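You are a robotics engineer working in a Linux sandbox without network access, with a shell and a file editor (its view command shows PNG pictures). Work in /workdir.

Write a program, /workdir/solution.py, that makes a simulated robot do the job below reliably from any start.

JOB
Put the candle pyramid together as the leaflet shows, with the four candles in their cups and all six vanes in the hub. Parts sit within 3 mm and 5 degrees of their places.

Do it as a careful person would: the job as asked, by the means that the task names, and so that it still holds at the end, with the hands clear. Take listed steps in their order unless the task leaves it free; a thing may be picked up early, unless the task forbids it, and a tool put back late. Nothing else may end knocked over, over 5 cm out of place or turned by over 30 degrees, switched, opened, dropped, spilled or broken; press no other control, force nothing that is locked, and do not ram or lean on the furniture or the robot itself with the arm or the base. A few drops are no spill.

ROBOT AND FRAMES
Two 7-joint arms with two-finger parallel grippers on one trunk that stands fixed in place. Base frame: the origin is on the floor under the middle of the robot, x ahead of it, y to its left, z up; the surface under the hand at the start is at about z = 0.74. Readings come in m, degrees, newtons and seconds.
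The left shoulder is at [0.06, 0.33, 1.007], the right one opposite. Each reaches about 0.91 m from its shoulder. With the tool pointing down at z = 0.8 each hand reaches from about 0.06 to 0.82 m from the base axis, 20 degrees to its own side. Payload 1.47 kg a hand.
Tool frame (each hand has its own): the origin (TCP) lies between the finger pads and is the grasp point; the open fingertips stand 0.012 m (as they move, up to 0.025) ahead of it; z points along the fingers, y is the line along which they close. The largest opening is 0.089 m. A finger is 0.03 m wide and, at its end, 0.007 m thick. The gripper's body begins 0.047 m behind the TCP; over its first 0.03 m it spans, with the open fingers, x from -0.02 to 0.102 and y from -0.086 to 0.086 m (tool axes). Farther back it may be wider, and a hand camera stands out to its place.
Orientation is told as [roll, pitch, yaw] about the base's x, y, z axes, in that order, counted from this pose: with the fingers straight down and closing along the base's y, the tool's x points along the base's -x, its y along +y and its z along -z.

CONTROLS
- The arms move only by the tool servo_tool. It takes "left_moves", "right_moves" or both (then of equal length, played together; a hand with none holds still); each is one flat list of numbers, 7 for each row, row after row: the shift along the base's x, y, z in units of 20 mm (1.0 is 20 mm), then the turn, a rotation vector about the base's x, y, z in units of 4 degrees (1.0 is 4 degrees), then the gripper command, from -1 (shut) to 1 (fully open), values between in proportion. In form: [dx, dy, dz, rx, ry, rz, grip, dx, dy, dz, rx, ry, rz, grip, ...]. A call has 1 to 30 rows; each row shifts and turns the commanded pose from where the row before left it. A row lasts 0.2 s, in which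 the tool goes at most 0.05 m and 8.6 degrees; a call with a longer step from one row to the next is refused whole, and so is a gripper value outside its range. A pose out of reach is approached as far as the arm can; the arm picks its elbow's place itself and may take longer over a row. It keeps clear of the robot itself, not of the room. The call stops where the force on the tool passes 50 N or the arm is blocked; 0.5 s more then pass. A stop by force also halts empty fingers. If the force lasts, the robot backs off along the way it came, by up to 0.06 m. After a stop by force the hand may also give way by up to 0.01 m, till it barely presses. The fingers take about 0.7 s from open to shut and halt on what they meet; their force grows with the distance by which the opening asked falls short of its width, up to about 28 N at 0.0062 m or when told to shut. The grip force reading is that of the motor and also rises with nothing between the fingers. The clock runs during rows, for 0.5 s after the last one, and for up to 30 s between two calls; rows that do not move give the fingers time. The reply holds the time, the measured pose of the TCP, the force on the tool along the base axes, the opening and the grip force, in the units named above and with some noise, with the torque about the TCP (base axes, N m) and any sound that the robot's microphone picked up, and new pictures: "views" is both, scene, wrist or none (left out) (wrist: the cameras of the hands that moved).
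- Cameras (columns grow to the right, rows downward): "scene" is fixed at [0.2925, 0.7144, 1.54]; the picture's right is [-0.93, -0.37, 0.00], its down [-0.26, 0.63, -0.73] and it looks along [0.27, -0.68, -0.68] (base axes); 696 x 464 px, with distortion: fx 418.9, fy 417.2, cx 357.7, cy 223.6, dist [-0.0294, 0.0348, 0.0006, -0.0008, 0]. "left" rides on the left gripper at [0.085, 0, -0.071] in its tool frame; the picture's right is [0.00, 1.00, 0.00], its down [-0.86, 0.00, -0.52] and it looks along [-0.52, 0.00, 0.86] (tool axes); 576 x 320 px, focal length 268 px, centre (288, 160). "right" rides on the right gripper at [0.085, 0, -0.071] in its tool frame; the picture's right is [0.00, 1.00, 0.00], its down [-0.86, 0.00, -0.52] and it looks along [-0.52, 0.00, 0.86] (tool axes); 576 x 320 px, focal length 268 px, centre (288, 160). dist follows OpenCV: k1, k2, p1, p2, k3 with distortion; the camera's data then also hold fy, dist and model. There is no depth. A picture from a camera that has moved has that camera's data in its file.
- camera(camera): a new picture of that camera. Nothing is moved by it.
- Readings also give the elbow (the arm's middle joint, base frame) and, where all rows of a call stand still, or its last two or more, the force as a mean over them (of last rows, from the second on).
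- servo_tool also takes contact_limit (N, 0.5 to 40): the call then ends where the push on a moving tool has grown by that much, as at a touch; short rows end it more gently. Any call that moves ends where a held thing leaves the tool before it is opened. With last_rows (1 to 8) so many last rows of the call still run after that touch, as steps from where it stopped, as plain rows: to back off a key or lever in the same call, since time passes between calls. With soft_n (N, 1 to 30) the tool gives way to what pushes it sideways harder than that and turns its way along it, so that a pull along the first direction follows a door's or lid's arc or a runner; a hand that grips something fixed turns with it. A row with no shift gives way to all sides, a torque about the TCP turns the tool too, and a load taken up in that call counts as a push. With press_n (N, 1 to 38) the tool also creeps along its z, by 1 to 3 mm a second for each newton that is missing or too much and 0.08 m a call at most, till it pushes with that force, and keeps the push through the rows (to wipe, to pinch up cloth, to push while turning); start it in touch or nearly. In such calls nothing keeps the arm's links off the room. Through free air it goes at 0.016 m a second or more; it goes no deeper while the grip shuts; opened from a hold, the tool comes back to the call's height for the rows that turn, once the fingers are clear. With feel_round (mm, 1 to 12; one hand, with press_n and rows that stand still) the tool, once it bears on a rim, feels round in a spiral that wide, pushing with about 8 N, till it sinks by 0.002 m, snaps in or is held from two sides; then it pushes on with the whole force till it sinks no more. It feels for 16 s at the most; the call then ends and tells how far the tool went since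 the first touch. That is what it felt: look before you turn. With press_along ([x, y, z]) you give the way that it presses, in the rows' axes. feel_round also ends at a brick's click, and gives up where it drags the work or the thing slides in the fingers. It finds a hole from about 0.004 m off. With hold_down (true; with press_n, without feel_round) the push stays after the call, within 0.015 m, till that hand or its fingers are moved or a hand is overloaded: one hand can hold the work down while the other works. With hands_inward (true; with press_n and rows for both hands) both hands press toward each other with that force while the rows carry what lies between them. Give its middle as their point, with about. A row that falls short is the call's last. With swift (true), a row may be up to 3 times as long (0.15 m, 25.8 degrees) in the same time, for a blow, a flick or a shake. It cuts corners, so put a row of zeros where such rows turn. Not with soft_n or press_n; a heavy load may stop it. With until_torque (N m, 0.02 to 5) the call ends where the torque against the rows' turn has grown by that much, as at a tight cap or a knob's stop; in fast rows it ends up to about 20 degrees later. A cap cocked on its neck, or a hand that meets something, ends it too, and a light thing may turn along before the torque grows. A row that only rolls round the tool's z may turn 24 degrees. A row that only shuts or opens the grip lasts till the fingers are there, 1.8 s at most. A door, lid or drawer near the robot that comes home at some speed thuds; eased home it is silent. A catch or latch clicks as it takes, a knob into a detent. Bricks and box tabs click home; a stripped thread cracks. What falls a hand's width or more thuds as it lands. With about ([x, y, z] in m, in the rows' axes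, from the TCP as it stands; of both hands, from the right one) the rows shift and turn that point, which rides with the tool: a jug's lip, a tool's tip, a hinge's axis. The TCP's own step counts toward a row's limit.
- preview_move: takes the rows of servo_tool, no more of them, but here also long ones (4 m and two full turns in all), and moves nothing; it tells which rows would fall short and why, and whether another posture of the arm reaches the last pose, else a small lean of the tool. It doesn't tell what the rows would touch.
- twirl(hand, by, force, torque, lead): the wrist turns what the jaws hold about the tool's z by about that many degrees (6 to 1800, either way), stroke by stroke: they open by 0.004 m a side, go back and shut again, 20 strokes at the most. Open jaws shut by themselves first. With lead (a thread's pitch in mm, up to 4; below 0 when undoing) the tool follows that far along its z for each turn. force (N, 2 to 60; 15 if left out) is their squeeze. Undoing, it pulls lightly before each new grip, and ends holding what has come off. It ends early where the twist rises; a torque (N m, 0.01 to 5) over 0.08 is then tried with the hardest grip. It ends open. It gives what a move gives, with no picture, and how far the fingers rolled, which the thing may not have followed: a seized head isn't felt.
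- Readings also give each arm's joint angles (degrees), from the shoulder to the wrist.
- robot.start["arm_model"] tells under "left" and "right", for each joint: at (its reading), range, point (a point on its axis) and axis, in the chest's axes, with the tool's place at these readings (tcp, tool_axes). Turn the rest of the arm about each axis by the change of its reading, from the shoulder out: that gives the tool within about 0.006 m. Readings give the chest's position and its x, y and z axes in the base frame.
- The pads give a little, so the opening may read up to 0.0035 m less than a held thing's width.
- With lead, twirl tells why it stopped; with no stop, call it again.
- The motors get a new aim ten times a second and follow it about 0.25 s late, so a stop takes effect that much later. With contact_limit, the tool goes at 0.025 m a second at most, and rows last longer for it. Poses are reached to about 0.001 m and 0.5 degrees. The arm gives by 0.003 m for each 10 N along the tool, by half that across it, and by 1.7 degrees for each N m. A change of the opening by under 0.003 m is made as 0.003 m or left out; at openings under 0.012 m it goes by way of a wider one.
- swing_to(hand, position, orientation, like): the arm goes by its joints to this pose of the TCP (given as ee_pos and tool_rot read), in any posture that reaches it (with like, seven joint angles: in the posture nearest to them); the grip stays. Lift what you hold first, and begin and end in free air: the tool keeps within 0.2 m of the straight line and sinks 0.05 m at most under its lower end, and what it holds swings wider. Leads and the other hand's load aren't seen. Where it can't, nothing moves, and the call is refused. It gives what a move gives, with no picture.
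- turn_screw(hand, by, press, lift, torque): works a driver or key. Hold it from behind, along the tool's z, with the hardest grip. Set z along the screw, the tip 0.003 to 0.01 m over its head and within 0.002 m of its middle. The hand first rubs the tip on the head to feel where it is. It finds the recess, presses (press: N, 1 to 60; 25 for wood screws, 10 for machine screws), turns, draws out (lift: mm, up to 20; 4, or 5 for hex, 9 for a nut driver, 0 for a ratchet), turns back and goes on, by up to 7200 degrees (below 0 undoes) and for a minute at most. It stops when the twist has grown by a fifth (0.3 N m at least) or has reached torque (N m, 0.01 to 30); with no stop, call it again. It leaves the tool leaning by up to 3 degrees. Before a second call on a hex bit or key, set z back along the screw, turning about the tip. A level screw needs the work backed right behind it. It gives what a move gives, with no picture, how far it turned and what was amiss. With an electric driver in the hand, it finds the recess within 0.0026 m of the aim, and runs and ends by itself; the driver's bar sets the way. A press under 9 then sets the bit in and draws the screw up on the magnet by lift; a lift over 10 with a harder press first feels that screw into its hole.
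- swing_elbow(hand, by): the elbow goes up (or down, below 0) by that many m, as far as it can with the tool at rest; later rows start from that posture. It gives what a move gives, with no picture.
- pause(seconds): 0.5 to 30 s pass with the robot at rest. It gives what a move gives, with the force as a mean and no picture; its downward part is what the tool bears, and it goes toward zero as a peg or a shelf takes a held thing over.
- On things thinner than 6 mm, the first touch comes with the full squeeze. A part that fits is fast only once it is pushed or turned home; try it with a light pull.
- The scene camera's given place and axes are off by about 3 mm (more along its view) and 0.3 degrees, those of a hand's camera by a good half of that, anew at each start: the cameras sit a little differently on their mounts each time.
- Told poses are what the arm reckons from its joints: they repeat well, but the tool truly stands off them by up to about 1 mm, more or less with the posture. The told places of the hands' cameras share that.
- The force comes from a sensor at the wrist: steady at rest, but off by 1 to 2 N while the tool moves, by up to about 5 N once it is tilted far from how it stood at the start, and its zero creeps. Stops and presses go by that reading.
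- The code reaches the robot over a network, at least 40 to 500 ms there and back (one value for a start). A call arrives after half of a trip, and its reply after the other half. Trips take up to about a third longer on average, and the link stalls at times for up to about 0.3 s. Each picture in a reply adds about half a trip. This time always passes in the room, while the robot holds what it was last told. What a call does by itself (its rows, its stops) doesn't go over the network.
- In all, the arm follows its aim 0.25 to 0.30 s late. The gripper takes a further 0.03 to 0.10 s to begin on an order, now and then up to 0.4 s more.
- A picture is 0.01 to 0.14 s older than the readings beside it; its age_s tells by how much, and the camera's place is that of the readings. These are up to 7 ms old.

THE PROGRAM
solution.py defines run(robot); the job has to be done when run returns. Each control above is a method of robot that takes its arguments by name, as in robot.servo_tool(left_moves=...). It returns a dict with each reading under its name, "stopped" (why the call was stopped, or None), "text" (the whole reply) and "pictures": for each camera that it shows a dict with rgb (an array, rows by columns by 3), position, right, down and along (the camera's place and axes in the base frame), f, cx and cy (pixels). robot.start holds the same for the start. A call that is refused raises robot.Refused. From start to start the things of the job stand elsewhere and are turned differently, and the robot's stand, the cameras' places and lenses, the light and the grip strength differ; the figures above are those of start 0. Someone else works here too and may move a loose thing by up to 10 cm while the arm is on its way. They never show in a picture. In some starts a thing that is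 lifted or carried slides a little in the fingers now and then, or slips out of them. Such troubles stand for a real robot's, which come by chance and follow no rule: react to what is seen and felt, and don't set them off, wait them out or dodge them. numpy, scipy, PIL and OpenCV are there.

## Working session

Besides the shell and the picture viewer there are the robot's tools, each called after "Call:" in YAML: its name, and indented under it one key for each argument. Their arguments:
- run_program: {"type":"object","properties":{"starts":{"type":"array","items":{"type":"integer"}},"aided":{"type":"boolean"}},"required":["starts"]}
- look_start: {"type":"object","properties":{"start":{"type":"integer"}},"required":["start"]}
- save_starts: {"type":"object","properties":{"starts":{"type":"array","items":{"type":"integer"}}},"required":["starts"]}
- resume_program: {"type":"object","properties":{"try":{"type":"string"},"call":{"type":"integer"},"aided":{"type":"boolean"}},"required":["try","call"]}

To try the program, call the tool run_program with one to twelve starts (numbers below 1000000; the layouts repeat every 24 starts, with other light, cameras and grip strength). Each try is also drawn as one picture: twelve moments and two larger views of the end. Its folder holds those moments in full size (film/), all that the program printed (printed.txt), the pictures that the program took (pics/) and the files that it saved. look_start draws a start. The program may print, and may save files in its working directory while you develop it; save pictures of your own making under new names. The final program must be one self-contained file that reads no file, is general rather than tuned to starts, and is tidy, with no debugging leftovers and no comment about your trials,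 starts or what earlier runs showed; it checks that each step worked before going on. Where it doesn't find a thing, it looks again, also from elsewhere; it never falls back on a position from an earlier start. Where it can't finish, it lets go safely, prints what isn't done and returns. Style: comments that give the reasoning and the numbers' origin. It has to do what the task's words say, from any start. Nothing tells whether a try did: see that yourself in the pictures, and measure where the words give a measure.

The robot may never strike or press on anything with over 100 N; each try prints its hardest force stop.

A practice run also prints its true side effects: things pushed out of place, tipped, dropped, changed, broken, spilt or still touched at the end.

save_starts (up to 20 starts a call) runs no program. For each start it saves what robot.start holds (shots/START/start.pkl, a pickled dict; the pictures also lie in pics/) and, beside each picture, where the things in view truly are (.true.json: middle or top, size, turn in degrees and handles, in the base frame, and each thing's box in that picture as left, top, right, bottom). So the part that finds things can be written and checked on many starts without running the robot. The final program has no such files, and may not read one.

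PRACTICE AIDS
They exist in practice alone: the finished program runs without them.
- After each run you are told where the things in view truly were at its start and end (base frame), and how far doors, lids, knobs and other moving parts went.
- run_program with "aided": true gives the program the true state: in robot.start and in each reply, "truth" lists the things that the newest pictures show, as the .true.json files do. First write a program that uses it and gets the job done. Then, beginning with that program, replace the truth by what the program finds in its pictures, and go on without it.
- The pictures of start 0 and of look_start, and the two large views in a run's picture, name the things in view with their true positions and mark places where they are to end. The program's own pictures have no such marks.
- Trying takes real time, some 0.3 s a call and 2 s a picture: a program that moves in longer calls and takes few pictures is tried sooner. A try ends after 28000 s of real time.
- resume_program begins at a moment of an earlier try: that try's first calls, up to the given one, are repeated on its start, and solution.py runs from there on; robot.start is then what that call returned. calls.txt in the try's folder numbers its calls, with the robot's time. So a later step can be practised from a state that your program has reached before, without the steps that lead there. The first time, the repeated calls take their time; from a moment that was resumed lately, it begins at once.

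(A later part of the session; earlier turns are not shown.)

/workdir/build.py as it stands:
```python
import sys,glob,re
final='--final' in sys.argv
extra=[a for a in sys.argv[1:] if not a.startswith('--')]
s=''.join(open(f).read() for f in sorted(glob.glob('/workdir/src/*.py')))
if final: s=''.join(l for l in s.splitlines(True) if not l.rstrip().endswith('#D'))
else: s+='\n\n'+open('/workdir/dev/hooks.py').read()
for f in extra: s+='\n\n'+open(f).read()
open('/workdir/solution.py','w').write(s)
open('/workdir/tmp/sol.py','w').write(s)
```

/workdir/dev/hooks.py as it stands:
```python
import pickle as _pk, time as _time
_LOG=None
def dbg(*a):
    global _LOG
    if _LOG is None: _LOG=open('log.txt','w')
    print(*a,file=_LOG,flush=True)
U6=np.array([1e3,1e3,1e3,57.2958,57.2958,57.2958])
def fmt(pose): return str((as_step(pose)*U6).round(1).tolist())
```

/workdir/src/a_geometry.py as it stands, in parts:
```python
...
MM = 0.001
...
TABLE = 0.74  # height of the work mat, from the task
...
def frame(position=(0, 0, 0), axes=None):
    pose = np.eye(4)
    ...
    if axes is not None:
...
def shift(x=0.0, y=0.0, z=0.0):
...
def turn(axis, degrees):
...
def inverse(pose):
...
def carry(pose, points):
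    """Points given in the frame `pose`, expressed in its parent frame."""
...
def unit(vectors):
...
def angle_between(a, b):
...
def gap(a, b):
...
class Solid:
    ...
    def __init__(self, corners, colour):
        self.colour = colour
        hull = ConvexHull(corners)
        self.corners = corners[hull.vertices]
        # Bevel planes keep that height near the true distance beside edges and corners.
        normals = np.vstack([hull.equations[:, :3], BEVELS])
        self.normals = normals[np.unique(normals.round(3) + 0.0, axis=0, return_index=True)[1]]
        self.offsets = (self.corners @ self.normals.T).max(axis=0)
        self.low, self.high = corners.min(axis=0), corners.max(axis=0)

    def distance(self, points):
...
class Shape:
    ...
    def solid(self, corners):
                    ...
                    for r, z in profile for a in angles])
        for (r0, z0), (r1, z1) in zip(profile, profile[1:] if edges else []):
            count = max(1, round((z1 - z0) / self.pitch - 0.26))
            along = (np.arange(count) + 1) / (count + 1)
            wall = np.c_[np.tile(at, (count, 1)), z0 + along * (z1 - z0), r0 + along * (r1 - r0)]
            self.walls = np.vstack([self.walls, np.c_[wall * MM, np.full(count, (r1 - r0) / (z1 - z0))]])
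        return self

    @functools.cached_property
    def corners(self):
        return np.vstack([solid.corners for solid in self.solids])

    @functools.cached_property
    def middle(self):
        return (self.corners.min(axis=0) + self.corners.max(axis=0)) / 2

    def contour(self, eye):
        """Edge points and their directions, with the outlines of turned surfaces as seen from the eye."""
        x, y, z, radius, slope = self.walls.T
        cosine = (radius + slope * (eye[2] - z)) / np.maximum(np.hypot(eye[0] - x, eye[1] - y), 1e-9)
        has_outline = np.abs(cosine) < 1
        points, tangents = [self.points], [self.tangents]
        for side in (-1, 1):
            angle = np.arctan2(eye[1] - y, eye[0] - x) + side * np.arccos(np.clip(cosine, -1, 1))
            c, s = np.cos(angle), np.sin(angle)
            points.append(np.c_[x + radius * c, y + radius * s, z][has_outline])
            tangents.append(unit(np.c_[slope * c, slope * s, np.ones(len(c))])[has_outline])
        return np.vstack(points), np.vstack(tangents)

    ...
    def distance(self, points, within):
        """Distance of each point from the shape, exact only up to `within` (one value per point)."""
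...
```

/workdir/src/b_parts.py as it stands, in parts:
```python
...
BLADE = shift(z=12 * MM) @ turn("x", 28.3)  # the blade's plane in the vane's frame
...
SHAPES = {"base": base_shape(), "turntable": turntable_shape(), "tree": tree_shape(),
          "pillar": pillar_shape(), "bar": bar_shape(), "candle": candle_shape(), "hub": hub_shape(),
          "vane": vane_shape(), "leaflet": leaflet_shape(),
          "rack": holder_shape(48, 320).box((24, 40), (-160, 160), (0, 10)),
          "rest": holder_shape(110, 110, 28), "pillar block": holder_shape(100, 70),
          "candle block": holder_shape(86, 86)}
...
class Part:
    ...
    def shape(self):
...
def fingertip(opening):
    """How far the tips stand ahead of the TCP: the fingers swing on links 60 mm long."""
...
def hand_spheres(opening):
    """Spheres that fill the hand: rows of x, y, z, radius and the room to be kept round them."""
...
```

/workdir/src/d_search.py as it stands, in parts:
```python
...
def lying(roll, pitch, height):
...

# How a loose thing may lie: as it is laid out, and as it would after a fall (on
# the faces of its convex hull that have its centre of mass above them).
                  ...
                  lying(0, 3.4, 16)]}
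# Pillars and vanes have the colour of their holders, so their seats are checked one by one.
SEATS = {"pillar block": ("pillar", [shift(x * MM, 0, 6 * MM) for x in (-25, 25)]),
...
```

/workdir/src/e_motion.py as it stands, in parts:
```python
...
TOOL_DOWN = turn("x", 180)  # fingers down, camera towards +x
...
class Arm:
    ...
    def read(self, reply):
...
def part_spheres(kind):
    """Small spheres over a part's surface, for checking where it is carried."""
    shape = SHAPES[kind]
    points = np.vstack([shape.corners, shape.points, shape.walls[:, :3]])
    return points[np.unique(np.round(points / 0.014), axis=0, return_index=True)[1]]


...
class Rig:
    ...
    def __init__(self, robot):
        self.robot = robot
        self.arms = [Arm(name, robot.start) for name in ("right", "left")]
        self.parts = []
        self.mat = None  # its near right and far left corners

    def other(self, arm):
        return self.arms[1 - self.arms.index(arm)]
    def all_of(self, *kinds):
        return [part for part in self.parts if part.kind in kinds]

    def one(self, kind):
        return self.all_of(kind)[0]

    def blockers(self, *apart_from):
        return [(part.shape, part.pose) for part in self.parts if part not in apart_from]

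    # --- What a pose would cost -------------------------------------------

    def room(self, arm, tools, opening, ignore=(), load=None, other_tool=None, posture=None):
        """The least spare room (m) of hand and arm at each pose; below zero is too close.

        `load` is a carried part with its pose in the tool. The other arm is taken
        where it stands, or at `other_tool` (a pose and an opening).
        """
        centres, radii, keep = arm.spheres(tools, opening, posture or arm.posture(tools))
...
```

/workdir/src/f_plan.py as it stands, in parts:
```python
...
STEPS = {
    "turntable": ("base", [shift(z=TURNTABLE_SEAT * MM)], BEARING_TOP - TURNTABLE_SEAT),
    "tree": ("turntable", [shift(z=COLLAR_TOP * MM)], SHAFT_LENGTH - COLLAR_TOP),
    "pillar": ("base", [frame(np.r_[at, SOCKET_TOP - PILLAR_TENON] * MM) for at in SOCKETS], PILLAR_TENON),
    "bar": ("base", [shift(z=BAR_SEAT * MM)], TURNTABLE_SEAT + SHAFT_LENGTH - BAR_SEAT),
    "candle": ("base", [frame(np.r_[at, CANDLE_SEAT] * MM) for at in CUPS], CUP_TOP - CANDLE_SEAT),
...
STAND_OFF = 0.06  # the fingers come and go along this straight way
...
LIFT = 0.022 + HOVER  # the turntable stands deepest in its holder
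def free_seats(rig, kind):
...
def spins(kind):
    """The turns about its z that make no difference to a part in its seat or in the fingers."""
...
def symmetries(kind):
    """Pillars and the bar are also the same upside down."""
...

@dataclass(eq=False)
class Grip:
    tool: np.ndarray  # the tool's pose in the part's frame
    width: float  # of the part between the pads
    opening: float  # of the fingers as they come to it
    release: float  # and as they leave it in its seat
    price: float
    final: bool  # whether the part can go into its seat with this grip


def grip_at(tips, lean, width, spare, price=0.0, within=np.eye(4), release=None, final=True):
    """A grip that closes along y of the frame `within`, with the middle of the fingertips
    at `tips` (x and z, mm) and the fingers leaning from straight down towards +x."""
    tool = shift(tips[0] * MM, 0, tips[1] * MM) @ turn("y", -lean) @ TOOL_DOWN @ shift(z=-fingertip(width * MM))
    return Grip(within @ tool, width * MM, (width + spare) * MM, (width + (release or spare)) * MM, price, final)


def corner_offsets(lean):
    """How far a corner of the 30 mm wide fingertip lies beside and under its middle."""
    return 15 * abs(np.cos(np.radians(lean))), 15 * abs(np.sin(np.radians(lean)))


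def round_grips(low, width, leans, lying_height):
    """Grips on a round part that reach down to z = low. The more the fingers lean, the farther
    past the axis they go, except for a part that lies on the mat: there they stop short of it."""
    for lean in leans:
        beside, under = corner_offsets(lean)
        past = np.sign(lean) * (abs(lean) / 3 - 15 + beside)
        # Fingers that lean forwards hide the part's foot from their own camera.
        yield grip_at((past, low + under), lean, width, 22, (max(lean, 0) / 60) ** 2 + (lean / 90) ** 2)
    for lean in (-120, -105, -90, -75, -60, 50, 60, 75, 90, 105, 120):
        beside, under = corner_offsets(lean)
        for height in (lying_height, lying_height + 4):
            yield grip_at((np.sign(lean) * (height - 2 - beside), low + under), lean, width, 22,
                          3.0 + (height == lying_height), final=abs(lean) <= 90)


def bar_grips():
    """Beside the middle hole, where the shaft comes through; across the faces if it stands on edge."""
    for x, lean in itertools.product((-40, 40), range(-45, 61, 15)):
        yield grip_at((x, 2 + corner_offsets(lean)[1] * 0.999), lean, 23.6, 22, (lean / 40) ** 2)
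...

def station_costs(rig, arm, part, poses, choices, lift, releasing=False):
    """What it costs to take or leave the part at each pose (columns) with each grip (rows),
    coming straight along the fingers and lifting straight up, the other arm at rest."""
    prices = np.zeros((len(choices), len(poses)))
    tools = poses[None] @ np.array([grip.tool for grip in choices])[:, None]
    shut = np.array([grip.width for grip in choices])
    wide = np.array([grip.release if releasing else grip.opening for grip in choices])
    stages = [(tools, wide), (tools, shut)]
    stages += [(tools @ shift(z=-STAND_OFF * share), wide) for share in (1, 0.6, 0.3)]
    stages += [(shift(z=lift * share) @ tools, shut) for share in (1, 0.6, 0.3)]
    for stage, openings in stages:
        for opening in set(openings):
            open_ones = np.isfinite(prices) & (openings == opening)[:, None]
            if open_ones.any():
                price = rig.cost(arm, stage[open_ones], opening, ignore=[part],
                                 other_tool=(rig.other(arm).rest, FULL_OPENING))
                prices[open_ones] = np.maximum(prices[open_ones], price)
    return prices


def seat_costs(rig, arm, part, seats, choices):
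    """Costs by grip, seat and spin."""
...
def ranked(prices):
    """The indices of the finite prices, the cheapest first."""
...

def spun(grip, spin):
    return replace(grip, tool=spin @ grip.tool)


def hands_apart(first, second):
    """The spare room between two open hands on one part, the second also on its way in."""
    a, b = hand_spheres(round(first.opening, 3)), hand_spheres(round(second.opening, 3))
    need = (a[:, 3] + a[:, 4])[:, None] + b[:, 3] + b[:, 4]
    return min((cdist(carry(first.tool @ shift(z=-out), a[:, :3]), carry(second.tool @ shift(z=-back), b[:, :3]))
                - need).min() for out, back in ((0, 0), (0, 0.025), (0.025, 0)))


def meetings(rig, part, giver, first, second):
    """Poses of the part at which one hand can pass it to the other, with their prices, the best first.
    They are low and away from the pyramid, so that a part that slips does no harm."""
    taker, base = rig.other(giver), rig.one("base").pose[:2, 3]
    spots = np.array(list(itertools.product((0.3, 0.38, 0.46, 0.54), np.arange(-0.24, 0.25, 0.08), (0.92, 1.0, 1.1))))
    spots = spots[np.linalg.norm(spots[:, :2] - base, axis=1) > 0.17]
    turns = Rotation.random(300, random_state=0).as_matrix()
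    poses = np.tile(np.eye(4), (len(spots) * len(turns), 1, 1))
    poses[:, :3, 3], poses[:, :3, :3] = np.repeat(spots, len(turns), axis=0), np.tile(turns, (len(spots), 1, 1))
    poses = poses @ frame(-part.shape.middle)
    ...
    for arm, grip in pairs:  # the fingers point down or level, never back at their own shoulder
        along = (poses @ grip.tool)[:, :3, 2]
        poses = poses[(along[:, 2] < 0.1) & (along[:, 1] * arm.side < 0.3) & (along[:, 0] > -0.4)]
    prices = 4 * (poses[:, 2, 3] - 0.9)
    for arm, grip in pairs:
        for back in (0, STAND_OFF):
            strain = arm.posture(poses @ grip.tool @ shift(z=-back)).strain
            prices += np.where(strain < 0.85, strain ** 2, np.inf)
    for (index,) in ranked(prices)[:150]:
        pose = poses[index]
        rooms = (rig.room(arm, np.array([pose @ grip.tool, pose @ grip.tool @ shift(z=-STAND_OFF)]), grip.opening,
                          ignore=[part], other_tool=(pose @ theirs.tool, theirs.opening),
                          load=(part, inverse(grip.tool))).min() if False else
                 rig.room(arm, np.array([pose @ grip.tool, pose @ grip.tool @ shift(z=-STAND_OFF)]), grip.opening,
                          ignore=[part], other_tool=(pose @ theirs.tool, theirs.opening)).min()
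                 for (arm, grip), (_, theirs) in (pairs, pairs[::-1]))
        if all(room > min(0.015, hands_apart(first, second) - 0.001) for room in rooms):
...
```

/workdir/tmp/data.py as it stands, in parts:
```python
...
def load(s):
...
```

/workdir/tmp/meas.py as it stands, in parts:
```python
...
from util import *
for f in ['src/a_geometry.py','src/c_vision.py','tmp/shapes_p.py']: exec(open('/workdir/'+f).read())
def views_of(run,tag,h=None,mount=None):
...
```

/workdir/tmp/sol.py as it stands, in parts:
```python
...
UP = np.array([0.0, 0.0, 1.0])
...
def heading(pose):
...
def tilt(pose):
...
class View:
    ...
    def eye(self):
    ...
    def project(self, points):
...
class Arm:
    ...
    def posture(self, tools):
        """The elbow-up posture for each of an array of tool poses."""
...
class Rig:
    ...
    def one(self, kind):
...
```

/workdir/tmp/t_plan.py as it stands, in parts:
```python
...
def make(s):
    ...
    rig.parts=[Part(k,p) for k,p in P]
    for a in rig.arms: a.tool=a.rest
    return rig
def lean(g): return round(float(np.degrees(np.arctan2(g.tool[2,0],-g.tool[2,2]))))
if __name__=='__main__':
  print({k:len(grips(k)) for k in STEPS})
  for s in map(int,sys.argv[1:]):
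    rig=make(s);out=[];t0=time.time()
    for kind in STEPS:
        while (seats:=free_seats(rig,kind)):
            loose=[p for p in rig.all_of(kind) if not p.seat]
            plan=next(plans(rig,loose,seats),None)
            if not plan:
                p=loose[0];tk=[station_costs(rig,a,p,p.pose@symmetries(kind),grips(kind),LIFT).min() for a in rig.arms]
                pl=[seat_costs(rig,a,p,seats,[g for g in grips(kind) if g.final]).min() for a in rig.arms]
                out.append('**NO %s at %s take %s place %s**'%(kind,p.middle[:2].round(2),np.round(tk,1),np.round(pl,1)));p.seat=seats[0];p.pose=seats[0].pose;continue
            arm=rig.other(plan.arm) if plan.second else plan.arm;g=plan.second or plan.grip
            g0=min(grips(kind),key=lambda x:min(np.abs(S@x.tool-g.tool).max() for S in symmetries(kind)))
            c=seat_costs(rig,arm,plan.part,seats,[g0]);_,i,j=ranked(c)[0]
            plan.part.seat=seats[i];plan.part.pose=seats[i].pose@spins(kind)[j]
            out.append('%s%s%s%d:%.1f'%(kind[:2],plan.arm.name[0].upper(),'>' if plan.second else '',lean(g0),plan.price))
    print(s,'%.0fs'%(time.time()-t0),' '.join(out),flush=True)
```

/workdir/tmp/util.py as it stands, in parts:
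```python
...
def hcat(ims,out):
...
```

```bash
cd /workdir && python3 - <<'EOF'
p='src/a_geometry.py';s=open(p).read()
s=s.replace('''        self.corners = corners[hull.vertices]
''','''        self.corners = corners[hull.vertices]
        self.facets, self.facet_normals = corners[hull.simplices], hull.equations[:, :3]
''')
s=s.replace('''    def contour(self, eye):''','''    @functools.cached_property
    def surface(self):
        """Points strewn over the solids' faces, and the outward normal at each."""
        facets = np.vstack([solid.facets for solid in self.solids])
        areas = np.linalg.norm(np.cross(facets[:, 1] - facets[:, 0], facets[:, 2] - facets[:, 0]), axis=1)
        random = np.random.default_rng(0)
        chosen = random.choice(len(facets), 3000, p=areas ** 0.7 / np.sum(areas ** 0.7))
        points = np.einsum("nk,nkd->nd", random.dirichlet([1, 1, 1], len(chosen)), facets[chosen])
        return points, np.vstack([solid.facet_normals for solid in self.solids])[chosen]

    def contour(self, eye):''')
open(p,'w').write(s)

p='src/e_motion.py';s=open(p).read()
s=s.replace('''    points = np.vstack([shape.corners, shape.points, shape.walls[:, :3]])
''','''    points = np.vstack([shape.corners, shape.surface[0]])
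''')
open(p,'w').write(s)

p='src/d_search.py';s=open(p).read()
a=s.index('# How a loose thing may lie');b=s.index('# Pillars and vanes have the colour')
s=s[:a]+'''# How a loose thing lies firmly on the mat (on a face of its convex hull that has its
# centre of mass above it), and how it may also stand, in a holder or just balanced.
FLAT = lying(0, 0, 0)
FIRM = {"turntable": [lying(0, 26.5, 0.6), lying(0, 105, 58)],
        "tree": [FLAT, lying(0, 102, 25.5)],
        "pillar": [lying(0, 90, 9)],
        "candle": [FLAT, lying(0, 90, 7)],
        "bar": [FLAT, lying(90, 0, 11.8)],
        "vane": [lying(-80, -6, 6.7), lying(90, -8, 7.1), lying(-32, 13, 14.7), lying(152, 4, 19.3)]}
STANDING = {"turntable": [lying(0, 0, 6), FLAT], "pillar": [FLAT], "candle": [lying(0, 0, 6)],
            "vane": [lying(0, 3.4, 16)]}
RESTS = {kind: STANDING.get(kind, []) + FIRM.get(kind, [FLAT]) for kind in SHAPES}
'''+s[b:]
open(p,'w').write(s)

p='src/f_plan.py';s=open(p).read()
a=s.index('@dataclass(eq=False)\nclass Grip');b=s.index('def station_costs')
s=s[:a]+'''@dataclass(eq=False)
class Grip:
    tool: np.ndarray  # the tool's pose in the part's frame
    width: float  # of the part between the pads
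    opening: float  # of the fingers as they come to it
    release: float  # and as they leave it in its seat; None if it can't be seated with this grip
    price: float
    rough: bool = False  # the pads don't lie flat on it, so it may turn as they close

    def spun(self, spin):
        return replace(self, tool=spin @ self.tool)

    def clears(self, shape):
        """Whether the open hand stays off the part itself."""
        hand = hand_spheres(round(self.opening, 3))
        return np.all(shape.distance(carry(self.tool, hand[:, :3]), np.full(len(hand), 0.06)) > hand[:, 3] + 0.002)


def grip_at(tips, lean, width, spare, release, price, within=np.eye(4)):
    """A grip that closes along y of the frame `within`, with the middle of the fingertips
    at `tips` (x and z, mm) and the fingers leaning from straight down towards +x."""
    tool = shift(tips[0] * MM, 0, tips[1] * MM) @ turn("y", -lean) @ TOOL_DOWN @ shift(z=-fingertip(width * MM))
    return Grip(within @ tool, width * MM, (width + spare) * MM, release and (width + release) * MM, price)


def corner_offsets(lean):
    """How far a corner of the 30 mm wide fingertip lies beside and under its middle."""
    return 15 * abs(np.cos(np.radians(lean))), 15 * abs(np.sin(np.radians(lean)))


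def round_grips(low, width, lying_height, leans=range(-45, 61, 15)):
    """Grips on a round part that reach down to z = low. The more the fingers lean, the farther
    past the axis they go, except for a part that lies on the mat: there they stop short of it."""
    for lean in leans:
        beside, under = corner_offsets(lean)
        past = np.sign(lean) * (abs(lean) / 3 - 15 + beside)
        # Fingers that lean forwards hide the part's foot from their own camera.
        yield grip_at((past, low + under), lean, width, 22, 18, (max(lean, 0) / 60) ** 2 + (lean / 90) ** 2)
    for lean in (-60, 45, 60, 75, 90):
        beside, under = corner_offsets(lean)
        yield grip_at((np.sign(lean) * (lying_height - 2 - beside), low + under), lean, width, 22, 18, 3.0)


def bar_grips():
    """Beside the middle hole, where the shaft comes through."""
    for x, lean in itertools.product((-40, 40), range(-45, 61, 15)):
        yield grip_at((x, 2.5 + corner_offsets(lean)[1]), lean, 23.6, 22, 18, (lean / 40) ** 2)


def vane_grips():
    """A vane goes into the hub held by its block. One that lies on its side
    is taken by the blade and passed to the other hand."""
    for side, lean in itertools.product((1, -1), range(-45, 46, 15)):
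        facing, under = turn("z", 90 - 90 * side), corner_offsets(lean)[1]
        # The fingers must fit between the blade's root and the blocks of the next vanes.
        for outward in (0.5, 2.5):
            yield grip_at((side * outward + 0.12 * lean, 3 + under), lean, 12, 16, 4, (lean / 35) ** 2, facing)
        for edge, x, depth in itertools.product((90, -90), (60, 78), (-4, 2)):
            across = BLADE @ shift(x * MM) @ turn("x", edge) @ facing
            yield grip_at((0, under - depth), lean, 2, 13, None, 0.3 - depth / 10 + (lean / 45) ** 2, across)


@functools.lru_cache(maxsize=None)
def grips(kind):
    # The heights leave the pads on the widest stretch near each part's top. The
    # tree is held from the side, because the shaft comes up through its tip.
    found = {"turntable": round_grips(178, 6, 9), "tree": round_grips(36.5, 32, 14, (-60, -45, -35, 50, 60, 70)),
             "pillar": round_grips(116, 18, 9), "candle": round_grips(38, 14, 7), "hub": round_grips(26, 19.6, 14),
             "bar": bar_grips(), "vane": vane_grips()}[kind]
    return [grip for grip in found if grip.clears(SHAPES[kind])]


def rough_grips(part, count=6000):
    """Grips found by trial for a part that lies awkwardly. The fingers come from above,
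    and their pads meet it at two opposite spots, well inside their edges."""
    random, (points, normals) = np.random.default_rng(0), part.shape.surface
    down, found = -part.pose[2, :3], []
    for index in random.choice(len(points), count):
        y = unit(normals[index] + random.normal(0, 0.15, 3)) * random.choice((-1, 1))
        if abs(y @ down) > 0.7:
            continue
        z = unit(down - (down @ y) * y)
        tips = frame(points[index], np.column_stack([np.cross(y, z), y, z])) @ turn("y", random.uniform(-60, 60))
        tips = tips @ shift(random.uniform(-0.011, 0.011), 0, random.uniform(0.003, 0.012))
        local = carry(inverse(tips), points)
        inset = np.minimum(0.015 - np.abs(local[:, 0]), np.minimum(-local[:, 2], local[:, 2] + 0.04))
        inner, outer = local[inset > 0.002], local[inset > -0.002]
        low, high = inner[:, 1].min(), inner[:, 1].max()
        sides = inner[inner[:, 1] < low + 0.0008][:, ::2], inner[inner[:, 1] > high - 0.0008][:, ::2]
        askew = cdist(*sides).min() / (high - low + 0.002)
        if askew < 0.3 and np.ptp(outer[:, 1]) - 0.003 < high - low < 0.06:
            width = np.ceil((high - low) / 0.003) * 0.003  # few sizes, so that many are checked at once
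            tool = tips @ shift(y=(low + high) / 2, z=-fingertip(width))
            price = 2 + 5 * askew + 4 / np.sqrt(min(map(len, sides)))
            found.append(Grip(tool, width, width + 0.012, None, price, rough=True))
    return [grip for grip in found if grip.clears(part.shape)]


'''+s[b:]
a=s.index('def spun(grip');b=s.index('def hands_apart')
s=s[:a]+s[b:]
a=s.index('    for (index,) in ranked(prices)[:150]')
s=s[:a]+'''    wanted = min(0.015, hands_apart(first, second) - 0.001)
    for (index,) in ranked(prices)[:100]:
        pose = poses[index]
        if all(rig.room(arm, np.array([pose @ grip.tool, pose @ grip.tool @ shift(z=-STAND_OFF)]), grip.opening,
                        ignore=[part], other_tool=(pose @ theirs.tool, theirs.opening)).min() > wanted
               for (arm, grip), (_, theirs) in (pairs, pairs[::-1])):
            yield pose


def mat_poses(rig, part):
    """Poses in which the part would lie firmly on a free spot of the mat, away from its edges."""
    poses = np.array([shift(x, y, TABLE) @ turn("z", angle) @ frame(-carry(rest, part.shape.middle) * (1, 1, 0)) @ rest
                      for x in np.arange(max(0.32, rig.mat[0][0] + 0.08), 0.7, 0.07) for y in np.arange(-0.4, 0.41, 0.08)
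                      for rest in FIRM.get(part.kind, [FLAT]) for angle in range(0, 360, 30)])
    points = np.array([carry(pose, part_spheres(part.kind)) for pose in poses])
    spare = np.full(points.shape[:2], np.inf)
    for other in rig.parts:
        if other is not part:
            local = carry(inverse(other.pose), points.reshape(-1, 3))
            spare = np.minimum(spare, other.shape.distance(local, np.full(len(local), 0.03)).reshape(spare.shape))
    return poses[spare.min(axis=1) > 0.025]


@dataclass
class Plan:
    price: float
    part: Part
    arm: Arm
    grip: Grip
    second: Grip = None  # the other hand's grip, if the part is passed on
    stop: np.ndarray = None  # its pose on the mat, if it is first laid down somewhere handier


class Planner:
    """Ways to bring a part to one of the free seats for its kind."""
    PASSING, LAYING_DOWN = 2.5, 4.0  # the prices of these detours

    def __init__(self, rig, part):
        self.rig, self.kind = rig, part.kind
        finals, seats = [grip for grip in grips(part.kind) if grip.release], free_seats(rig, part.kind)
        self.placing = {arm: dict(zip(finals, seat_costs(rig, arm, part, seats, finals).min(axis=(1, 2))))
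                        for arm in rig.arms}

    def takes(self, part, pose, choices, turns):
        """(price, arm, grip, turn) for each way of taking the part up from this pose."""
        found = []
        for arm in self.rig.arms:
            prices = station_costs(self.rig, arm, part, pose @ turns, choices, LIFT)
            for g, t in ranked(prices):
                grip = choices[g]
                again = self.rig.times_failed(arm, pose @ turns[t] @ grip.tool)
                found.append((prices[g, t] + grip.price + 3 * again, arm, grip, turns[t]))
        return sorted(found, key=lambda take: take[0])

    def direct(self, part, takes):
        return [Plan(price + self.placing[arm].get(grip, np.inf), part, arm, grip.spun(spin))
                for price, arm, grip, spin in takes]

    def passed(self, part, takes, under):
        """The best plan with a handover that costs less than `under`, in a list."""
        options = []
        for price, arm, grip, spin in takes[:60]:
            seconds = sorted(((cost + second.price, second) for second, cost in self.placing[self.rig.other(arm)].items()),
                             key=lambda pair: pair[0])
            options += [Plan(price + cost + self.PASSING, part, arm, grip.spun(spin), second.spun(other_spin))
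                        for cost, second in seconds[:12] if price + cost + self.PASSING < under
                        for other_spin in spins(self.kind)[::1 + len(spins(self.kind)) // 8]]
        roomy = (plan for plan in sorted(options, key=lambda plan: plan.price)[:3000]
                 if hands_apart(plan.grip, plan.second) > 0.003)
        workable = (plan for plan in itertools.islice(roomy, 25)
                    if next(meetings(self.rig, part, plan.arm, plan.grip, plan.second), None) is not None)
        return list(itertools.islice(workable, 1))

    def from_pose(self, part, pose, under=np.inf):
        """The takes at this pose, and the plans that need no stop on the mat."""
        takes = self.takes(part, pose, grips(self.kind), symmetries(self.kind))
        found = self.direct(part, takes)
        return takes, found + self.passed(part, takes, min([under] + [plan.price for plan in found]))

    def laid_down(self, part, takes, under):
        """A plan with a stop on the mat that costs less than `under`, in a list."""
        poses = mat_poses(self.rig, part)
        random, found = np.random.default_rng(len(self.rig.failures)), []
        for price, arm, grip, spin in takes[:18:6]:
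            putting = station_costs(self.rig, arm, part, shift(z=0.002) @ poses, [grip], LIFT)[0] + price + self.LAYING_DOWN
            # The easiest spots are much alike, so chance spreads the ones that are tried.
            for (index,) in ranked(putting + random.uniform(0, 3, len(poses)))[:12]:
                if putting[index] < under:
                    onward = self.from_pose(part, poses[index], under - putting[index])[1]
                    total = putting[index] + min((plan.price for plan in onward), default=np.inf)
                    if total < under:
                        under, found = total, [Plan(total, part, arm, grip.spun(spin), stop=poses[index])]
        return found

    def plans(self, parts):
        """The best few plans for any of these parts. Detours are looked at when nothing is easy."""
        found, takes = [], {}

        def cheapest():
            return min((plan.price for plan in found), default=np.inf)

        for part in parts:
            takes[part], more = self.from_pose(part, part.pose, cheapest())
            found += more
        for part in parts:
            if cheapest() > 7:
                rough = self.takes(part, part.pose, rough_grips(part), np.eye(4)[None])
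                ways = sorted(takes[part] + rough, key=lambda take: take[0])
                found += self.passed(part, rough, cheapest())
                found += self.laid_down(part, ways, cheapest())
        return sorted((plan for plan in found if plan.price < np.inf), key=lambda plan: plan.price)[:12]
'''
s=s.replace('''can pass it to the other, with their prices, the best first.''','''can pass it to the other, the best first.''')
open(p,'w').write(s)

p='src/e_motion.py';s=open(p).read()
s=s.replace('''        self.mat = None  # its near right and far left corners
''','''        self.mat = None  # its near right and far left corners
        self.failures = []  # the arm and tool pose of each grip that came to nothing
''')
s=s.replace('''    # --- What a pose would cost''','''    def times_failed(self, arm, tool):
        return sum(failed is arm and gap(pose, tool) < 0.015 and angle_between(pose[:3, :3].T, tool[:3, :3].T).max() < 20
                   for failed, pose in self.failures)

    # --- What a pose would cost''')
open(p,'w').write(s)
EOF
python3 build.py; cd tmp; python3 - <<'EOF'
s=open('t_plan.py').read()
a=s.index("if __name__")
s=s[:a]+'''if __name__=='__main__':
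  for s in map(int,sys.argv[1:]):
    rig=make(s);out=[];t0=time.time()
    for kind in STEPS:
        while (seats:=free_seats(rig,kind)):
            loose=[p for p in rig.all_of(kind) if not p.seat]
            plan=next(iter(Planner(rig,loose[0]).plans(loose)),None)
            if not plan:
                p=loose[0]
                out.append('**NO %s at %s**'%(kind,p.middle[:2].round(2)));p.seat=seats[0];p.pose=seats[0].pose;continue
            tag='%s%s%s'%(kind[:2],plan.arm.name[0].upper(),'~' if plan.grip.rough else '')
            if plan.stop is not None:
                plan.part.pose=plan.stop;out.append(tag+'_STOP%s:%.1f'%(plan.part.middle[:2].round(2),plan.price));continue
            arm=rig.other(plan.arm) if plan.second else plan.arm;g=plan.second or plan.grip
            g0=min(grips(kind),key=lambda x:min(np.abs(S@x.tool-g.tool).max() for S in symmetries(kind)))
            c=seat_costs(rig,arm,plan.part,seats,[g0]);_,i,j=ranked(c)[0]
            plan.part.seat=seats[i];plan.part.pose=seats[i].pose@spins(kind)[j]
            if plan.price>(3.5 if not plan.second else 6) or plan.grip.rough: out.append('%s%s%d:%.1f'%(tag,'>' if plan.second else '',lean(g0),plan.price))
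    print(s,'%.0fs'%(time.time()-t0),' '.join(out),flush=True)
'''
open('t_plan.py','w').write(s)
EOF
export OMP_NUM_THREADS=1 OPENBLAS_NUM_THREADS=1; (timeout 560 python3 t_plan.py $(seq 0 11) > o1.txt 2>&1 & timeout 560 python3 t_plan.py $(seq 12 23) > o2.txt 2>&1; wait); cat o1.txt o2.txt
```

```text
0 16s vaR>15:6.4
1 22s vaL_STOP[0.67 0.4 ]:8.3
2 21s vaL~_STOP[ 0.32 -0.16]:16.3
3 19s vaL~>0:7.1
4 18s 
5 18s caR60:4.7 vaL_STOP[0.39 0.4 ]:7.7
6 24s caR60:6.1 vaL15:3.7 vaR45:6.4 vaL_STOP[0.32 0.  ]:7.6 vaL~_STOP[0.39 0.  ]:16.5
7 20s vaL_STOP[0.32 0.08]:7.3
8 30s caR60:4.8 vaL30:4.4 vaL-30:5.5 vaL_STOP[0.46 0.4 ]:8.4 vaL_STOP[0.46 0.16]:8.5
9 33s caL60:4.4 vaL_STOP[0.46 0.  ]:7.5 vaL_STOP[0.46 0.16]:7.8 vaR~>-15:10.3
10 37s caL-45:3.5 vaR45:5.3 vaL>-15:6.8 vaL_STOP[0.32 0.08]:7.0 vaL_STOP[0.32 0.08]:7.5 vaL~_STOP[ 0.32 -0.16]:13.8
11 15s 
12 21s **NO vane at [0.85 0.53]** **NO vane at [ 0.74 -0.09]**
13 31s caL60:4.4 vaL_STOP[0.32 0.08]:7.5 vaL~_STOP[ 0.53 -0.16]:15.0 **NO vane at [ 0.89 -0.09]**
14 19s vaR45:5.9 vaL_STOP[0.32 0.08]:7.2
15 19s vaL>15:7.3
16 26s vaL~>0:8.4 vaL_STOP[0.39 0.16]:9.1
17 28s caL60:4.2 caR60:4.0 vaL15:3.8 vaL_STOP[ 0.46 -0.08]:7.5 vaL~>15:8.2 **NO vane at [0.75 0.53]**
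18 17s vaL>-15:6.1 vaL~>-30:10.0
19 20s tuR75:5.5 vaL~_STOP[ 0.32 -0.24]:14.9
20 15s 
21 18s vaR-30:4.5 vaL_STOP[0.39 0.08]:7.5
22 22s vaL-15:3.9 vaL45:6.4 vaL~_STOP[0.53 0.24]:13.7
23 17s 
```

```bash
cd /workdir/tmp && cat > t_r.py <<'EOF'
from t_plan import *
import data
ims=[]
for s,at in ((12,(.85,.53)),(12,(.74,-.09)),(13,(.89,-.09)),(17,(.75,.53))):
    rig=make(s);p=min(rig.all_of('vane'),key=lambda p:np.linalg.norm(p.middle[:2]-at))
    rig.parts=[q for q in rig.parts if q.kind not in STEPS or q is p]
    t=time.time();G=rough_grips(p);T=np.array([p.pose@g.tool for g in G])
    a=min(rig.arms,key=lambda a:np.linalg.norm(a.shoulder-p.middle));R=p.pose[:3,:3]
    st=a.posture(T).strain;ok=st<1
    low=np.array([(carry(t_,hand_spheres(round(g.width,3))[:,:3])[:,2]-hand_spheres(round(g.width,3))[:,3]).min()-TABLE for t_,g in zip(T,G)])
    rm=np.array([rig.room(a,t_[None],g.opening,ignore=[p])[0] for t_,g in zip(T,G)])
    c=station_costs(rig,a,p,p.pose[None],G,LIFT)[:,0]
    print(s,at,'head %.0f roll %.0f z %.4f'%(heading(p.pose),np.degrees(np.arctan2(R[2,1],R[2,2])),carry(p.pose,p.shape.corners)[:,2].min()),len(G),'%.1fs'%(time.time()-t),'reach',ok.sum(),'+table',(ok&(low>.001)).sum(),'+room',(ok&(rm>0)).sum(),'all',np.isfinite(c).sum(),np.sort(c)[:3].round(1),'widths',np.unique([round(g.width*1000) for g in G],return_counts=True))
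    V=data.load(s)[0];v=min(V,key=lambda v:np.linalg.norm(v.eye-p.middle));u=v.project(p.middle).astype(int)
    im=np.pad(v.rgb[...,::-1].astype(np.uint8),((90,90),(120,120),(0,0)))[u[1]:u[1]+180,u[0]:u[0]+240]
    ims.append(cv2.resize(im,None,fx=1.3,fy=1.3))
data.hcat(ims,'m1.png')
EOF
python3 t_r.py
```

```text
12 (0.85, 0.53) head 12 roll -77 z 0.7386 1051 3.9s reach 196 +table 15 +room 0 all 0 [inf inf inf] widths (array([ 3,  6,  9, 12, 15, 18, 21, 24, 27, 30, 33, 36, 39, 42, 45, 48, 51,
       54, 57, 60]), array([ 90, 134,  61,   2,  15,  10,   5,   3,   9,   5,  36, 599,  19,
         4,   9,  26,  11,   9,   3,   1]))
12 (0.74, -0.09) head -120 roll -78 z 0.7394 1037 3.9s reach 307 +table 65 +room 51 all 45 [0.  0.1 0.1] widths (array([ 3,  6,  9, 12, 15, 18, 21, 24, 27, 30, 33, 36, 39, 42, 45, 48, 51,
       54, 57, 60]), array([ 88, 121,  57,   2,  13,   8,   5,   4,   3,   3,  42, 621,  10,
         3,  12,  23,  11,   5,   4,   2]))
13 (0.89, -0.09) head -51 roll -78 z 0.7367 1033 4.0s reach 35 +table 9 +room 2 all 0 [inf inf inf] widths (array([ 3,  6,  9, 12, 15, 18, 21, 24, 27, 30, 33, 36, 39, 42, 45, 48, 51,
       54, 57, 60]), array([ 98, 128,  53,   1,  12,  12,   4,   1,   3,   5,  50, 592,   7,
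         6,  17,  23,   9,   9,   2,   1]))
17 (0.75, 0.53) head 94 roll -78 z 0.7400 1034 3.9s reach 90 +table 0 +room 3 all 0 [inf inf inf] widths (array([ 3,  6,  9, 12, 15, 18, 21, 24, 27, 30, 33, 36, 39, 42, 45, 48, 51,
       54, 57, 60]), array([100, 129,  49,   1,  12,  13,   3,   1,   3,   5,  51, 589,   8,
         6,  18,  24,   9,   9,   3,   1]))
```

View /workdir/tmp/m1.png

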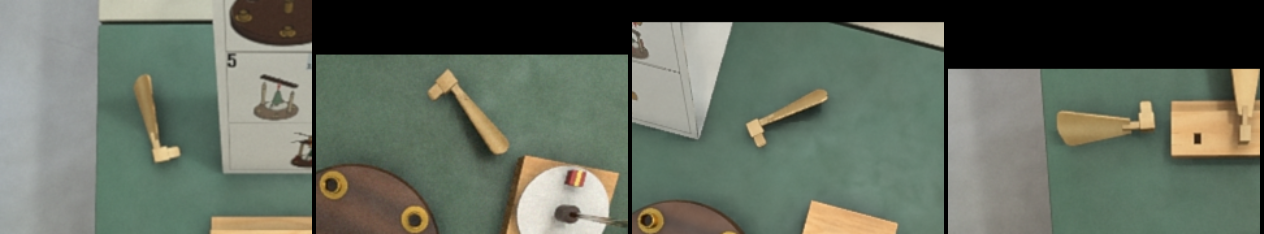

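```bash
cd /workdir && python3 - <<'EOF'
p='src/f_plan.py';s=open(p).read()
a=s.index('def rough_grips');b=s.index('def station_costs')
s=s[:a]+'''def rough_grips(rig, part, count=60000):
    """Grips found by trial for a part that lies awkwardly. The fingers come from above and stay
    off the mat; their pads meet the part at two opposite spots, well inside their edges."""
    random = np.random.default_rng(0)
    points, normals = carry(part.pose, part.shape.surface[0]), part.shape.surface[1] @ part.pose[:3, :3].T
    chosen = random.choice(len(points), count)
    y = unit(normals[chosen] + random.normal(0, 0.2, (count, 3))) * random.choice((-1, 1), (count, 1))
    z = unit(y * y[:, 2:] - UP)
    lean = np.radians(random.uniform(-60, 60, (count, 1)))
    z = np.cos(lean) * z + np.sin(lean) * np.cross(y, z)
    tips = np.tile(np.eye(4), (count, 1, 1))
    tips[:, :3, :3] = np.stack([np.cross(y, z), y, z], axis=2)
    tips[:, :3, 3] = points[chosen] + tips[:, :3, 0] * random.uniform(-0.013, 0.013, (count, 1)) + z * 0.012
    tips = tips[np.abs(y[:, 2]) < 0.7]
    tips = tips[np.min([arm.posture(tips @ shift(z=-0.025)).strain for arm in rig.arms], axis=0) < 1][:4000]

    def between_pads(pose, inset):
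        local = carry(inverse(pose), points)
        return local[(np.abs(local[:, 0]) < 0.015 - inset) & (local[:, 2] < -inset) & (local[:, 2] > inset - 0.04)]

    found = []
    for pose in tips:
        across = between_pads(pose, 0)[:, 1]
        corners = list(itertools.product((-0.015, 0.015), (across.min() - 0.013, across.max() + 0.013), [0]))
        pose = shift(z=max(0, TABLE + 0.0012 - carry(pose, corners)[:, 2].min())) @ pose
        inner, outer = between_pads(pose, 0.0015), between_pads(pose, -0.0015)
        if len(inner) < 20:
            continue
        low, high = inner[:, 1].min(), inner[:, 1].max()
        sides = inner[inner[:, 1] < low + 0.001][:, ::2], inner[inner[:, 1] > high - 0.001][:, ::2]
        askew = cdist(*sides).min() / (high - low + 0.002)
        if askew < 0.3 and np.ptp(outer[:, 1]) - 0.003 < high - low < 0.06:
            width = np.ceil((high - low) / 0.003) * 0.003  # few sizes, so that many are checked at once
            tool = inverse(part.pose) @ pose @ shift(y=(low + high) / 2, z=-fingertip(width))
            price = 2 + 5 * askew + 4 / np.sqrt(min(map(len, sides)))
            found.append(Grip(tool, width, width + 0.011, None, price, rough=True))
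    return [grip for grip in found if grip.clears(part.shape)]


'''+s[b:]
s=s.replace("rough_grips(part), np.eye","rough_grips(self.rig, part), np.eye")
open(p,'w').write(s)
EOF
python3 build.py; cd tmp; python3 - <<'EOF'
s=open('t_plan.py').read()
s=s.replace('''    for a in rig.arms: a.tool=a.rest
''','''    for a in rig.arms: a.tool=a.rest
    for p in rig.all_of('vane'):
        if tilt(p.pose)>10: p.pose=shift(z=TABLE-carry(p.pose,p.shape.corners)[:,2].min())@p.pose
''')
s=s.replace('''            plan=next(iter(Planner(rig,loose[0]).plans(loose)),None)
''','''            P=Planner(rig,loose[0]);near=[p for p in loose if kind=='vane' and tilt(p.pose)>10 and gap(p.pose,shift(z=0.01)@rig.one('base').pose)<0.24]
            plan=next(iter(P.plans(near) or P.plans(loose)),None)
''')
open('t_plan.py','w').write(s)
EOF
sed -i 's/rough_grips(p)/rough_grips(rig,p)/' t_r.py; python3 t_r.py | cut -c1-150 | grep head; export OMP_NUM_THREADS=1 OPENBLAS_NUM_THREADS=1; (python3 t_plan.py 12 17 2 6 > o1.txt 2>&1 & python3 t_plan.py 13 9 19 22 > o2.txt 2>&1; wait); cat o1.txt o2.txt
```

```text
12 (0.85, 0.53) head 12 roll -77 z 0.7400 754 4.0s reach 740 +table 555 +room 102 all 99 [1.4 1.6 1.6] widths (array([ 3,  6,  9, 12, 15, 18, 21, 24, 
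12 (0.74, -0.09) head -120 roll -78 z 0.7400 801 4.6s reach 535 +table 455 +room 345 all 338 [0.1 0.2 0.2] widths (array([ 3,  6,  9, 12, 15, 18, 21, 
13 (0.89, -0.09) head -51 roll -78 z 0.7400 74 1.1s reach 62 +table 54 +room 16 all 6 [2.8 3.1 3.2] widths (array([ 3,  6,  9, 12, 18, 21, 33, 36, 39]
17 (0.75, 0.53) head 94 roll -78 z 0.7400 732 4.3s reach 632 +table 494 +room 315 all 282 [1.3 1.4 1.4] widths (array([12, 15, 18, 21, 24, 27, 30, 33,
12 29s vaR~_STOP[0.46 0.16]:14.4 vaL~>15:10.5
17 43s caL60:4.2 caR60:4.0 vaL15:3.8 vaL_STOP[ 0.46 -0.08]:7.5 vaL~>15:8.3 vaL~_STOP[0.53 0.4 ]:11.7
2 23s vaL~_STOP[ 0.32 -0.16]:14.3
6 27s caR60:6.1 vaL15:3.7 vaR45:6.4 vaL_STOP[0.32 0.  ]:7.6 vaL~_STOP[0.32 0.16]:11.8
13 40s caL60:4.4 vaL_STOP[0.32 0.08]:7.5 vaL~_STOP[ 0.32 -0.32]:14.3 **NO vane at [ 0.89 -0.09]**
9 30s caL60:4.4 vaR~>15:9.5 vaL_STOP[0.46 0.16]:7.8 vaL_STOP[0.46 0.4 ]:7.9
19 24s tuR75:5.5 vaL~_STOP[0.46 0.32]:13.7
22 21s vaL-15:3.9 vaL45:6.4 vaL~_STOP[0.53 0.24]:13.9
```

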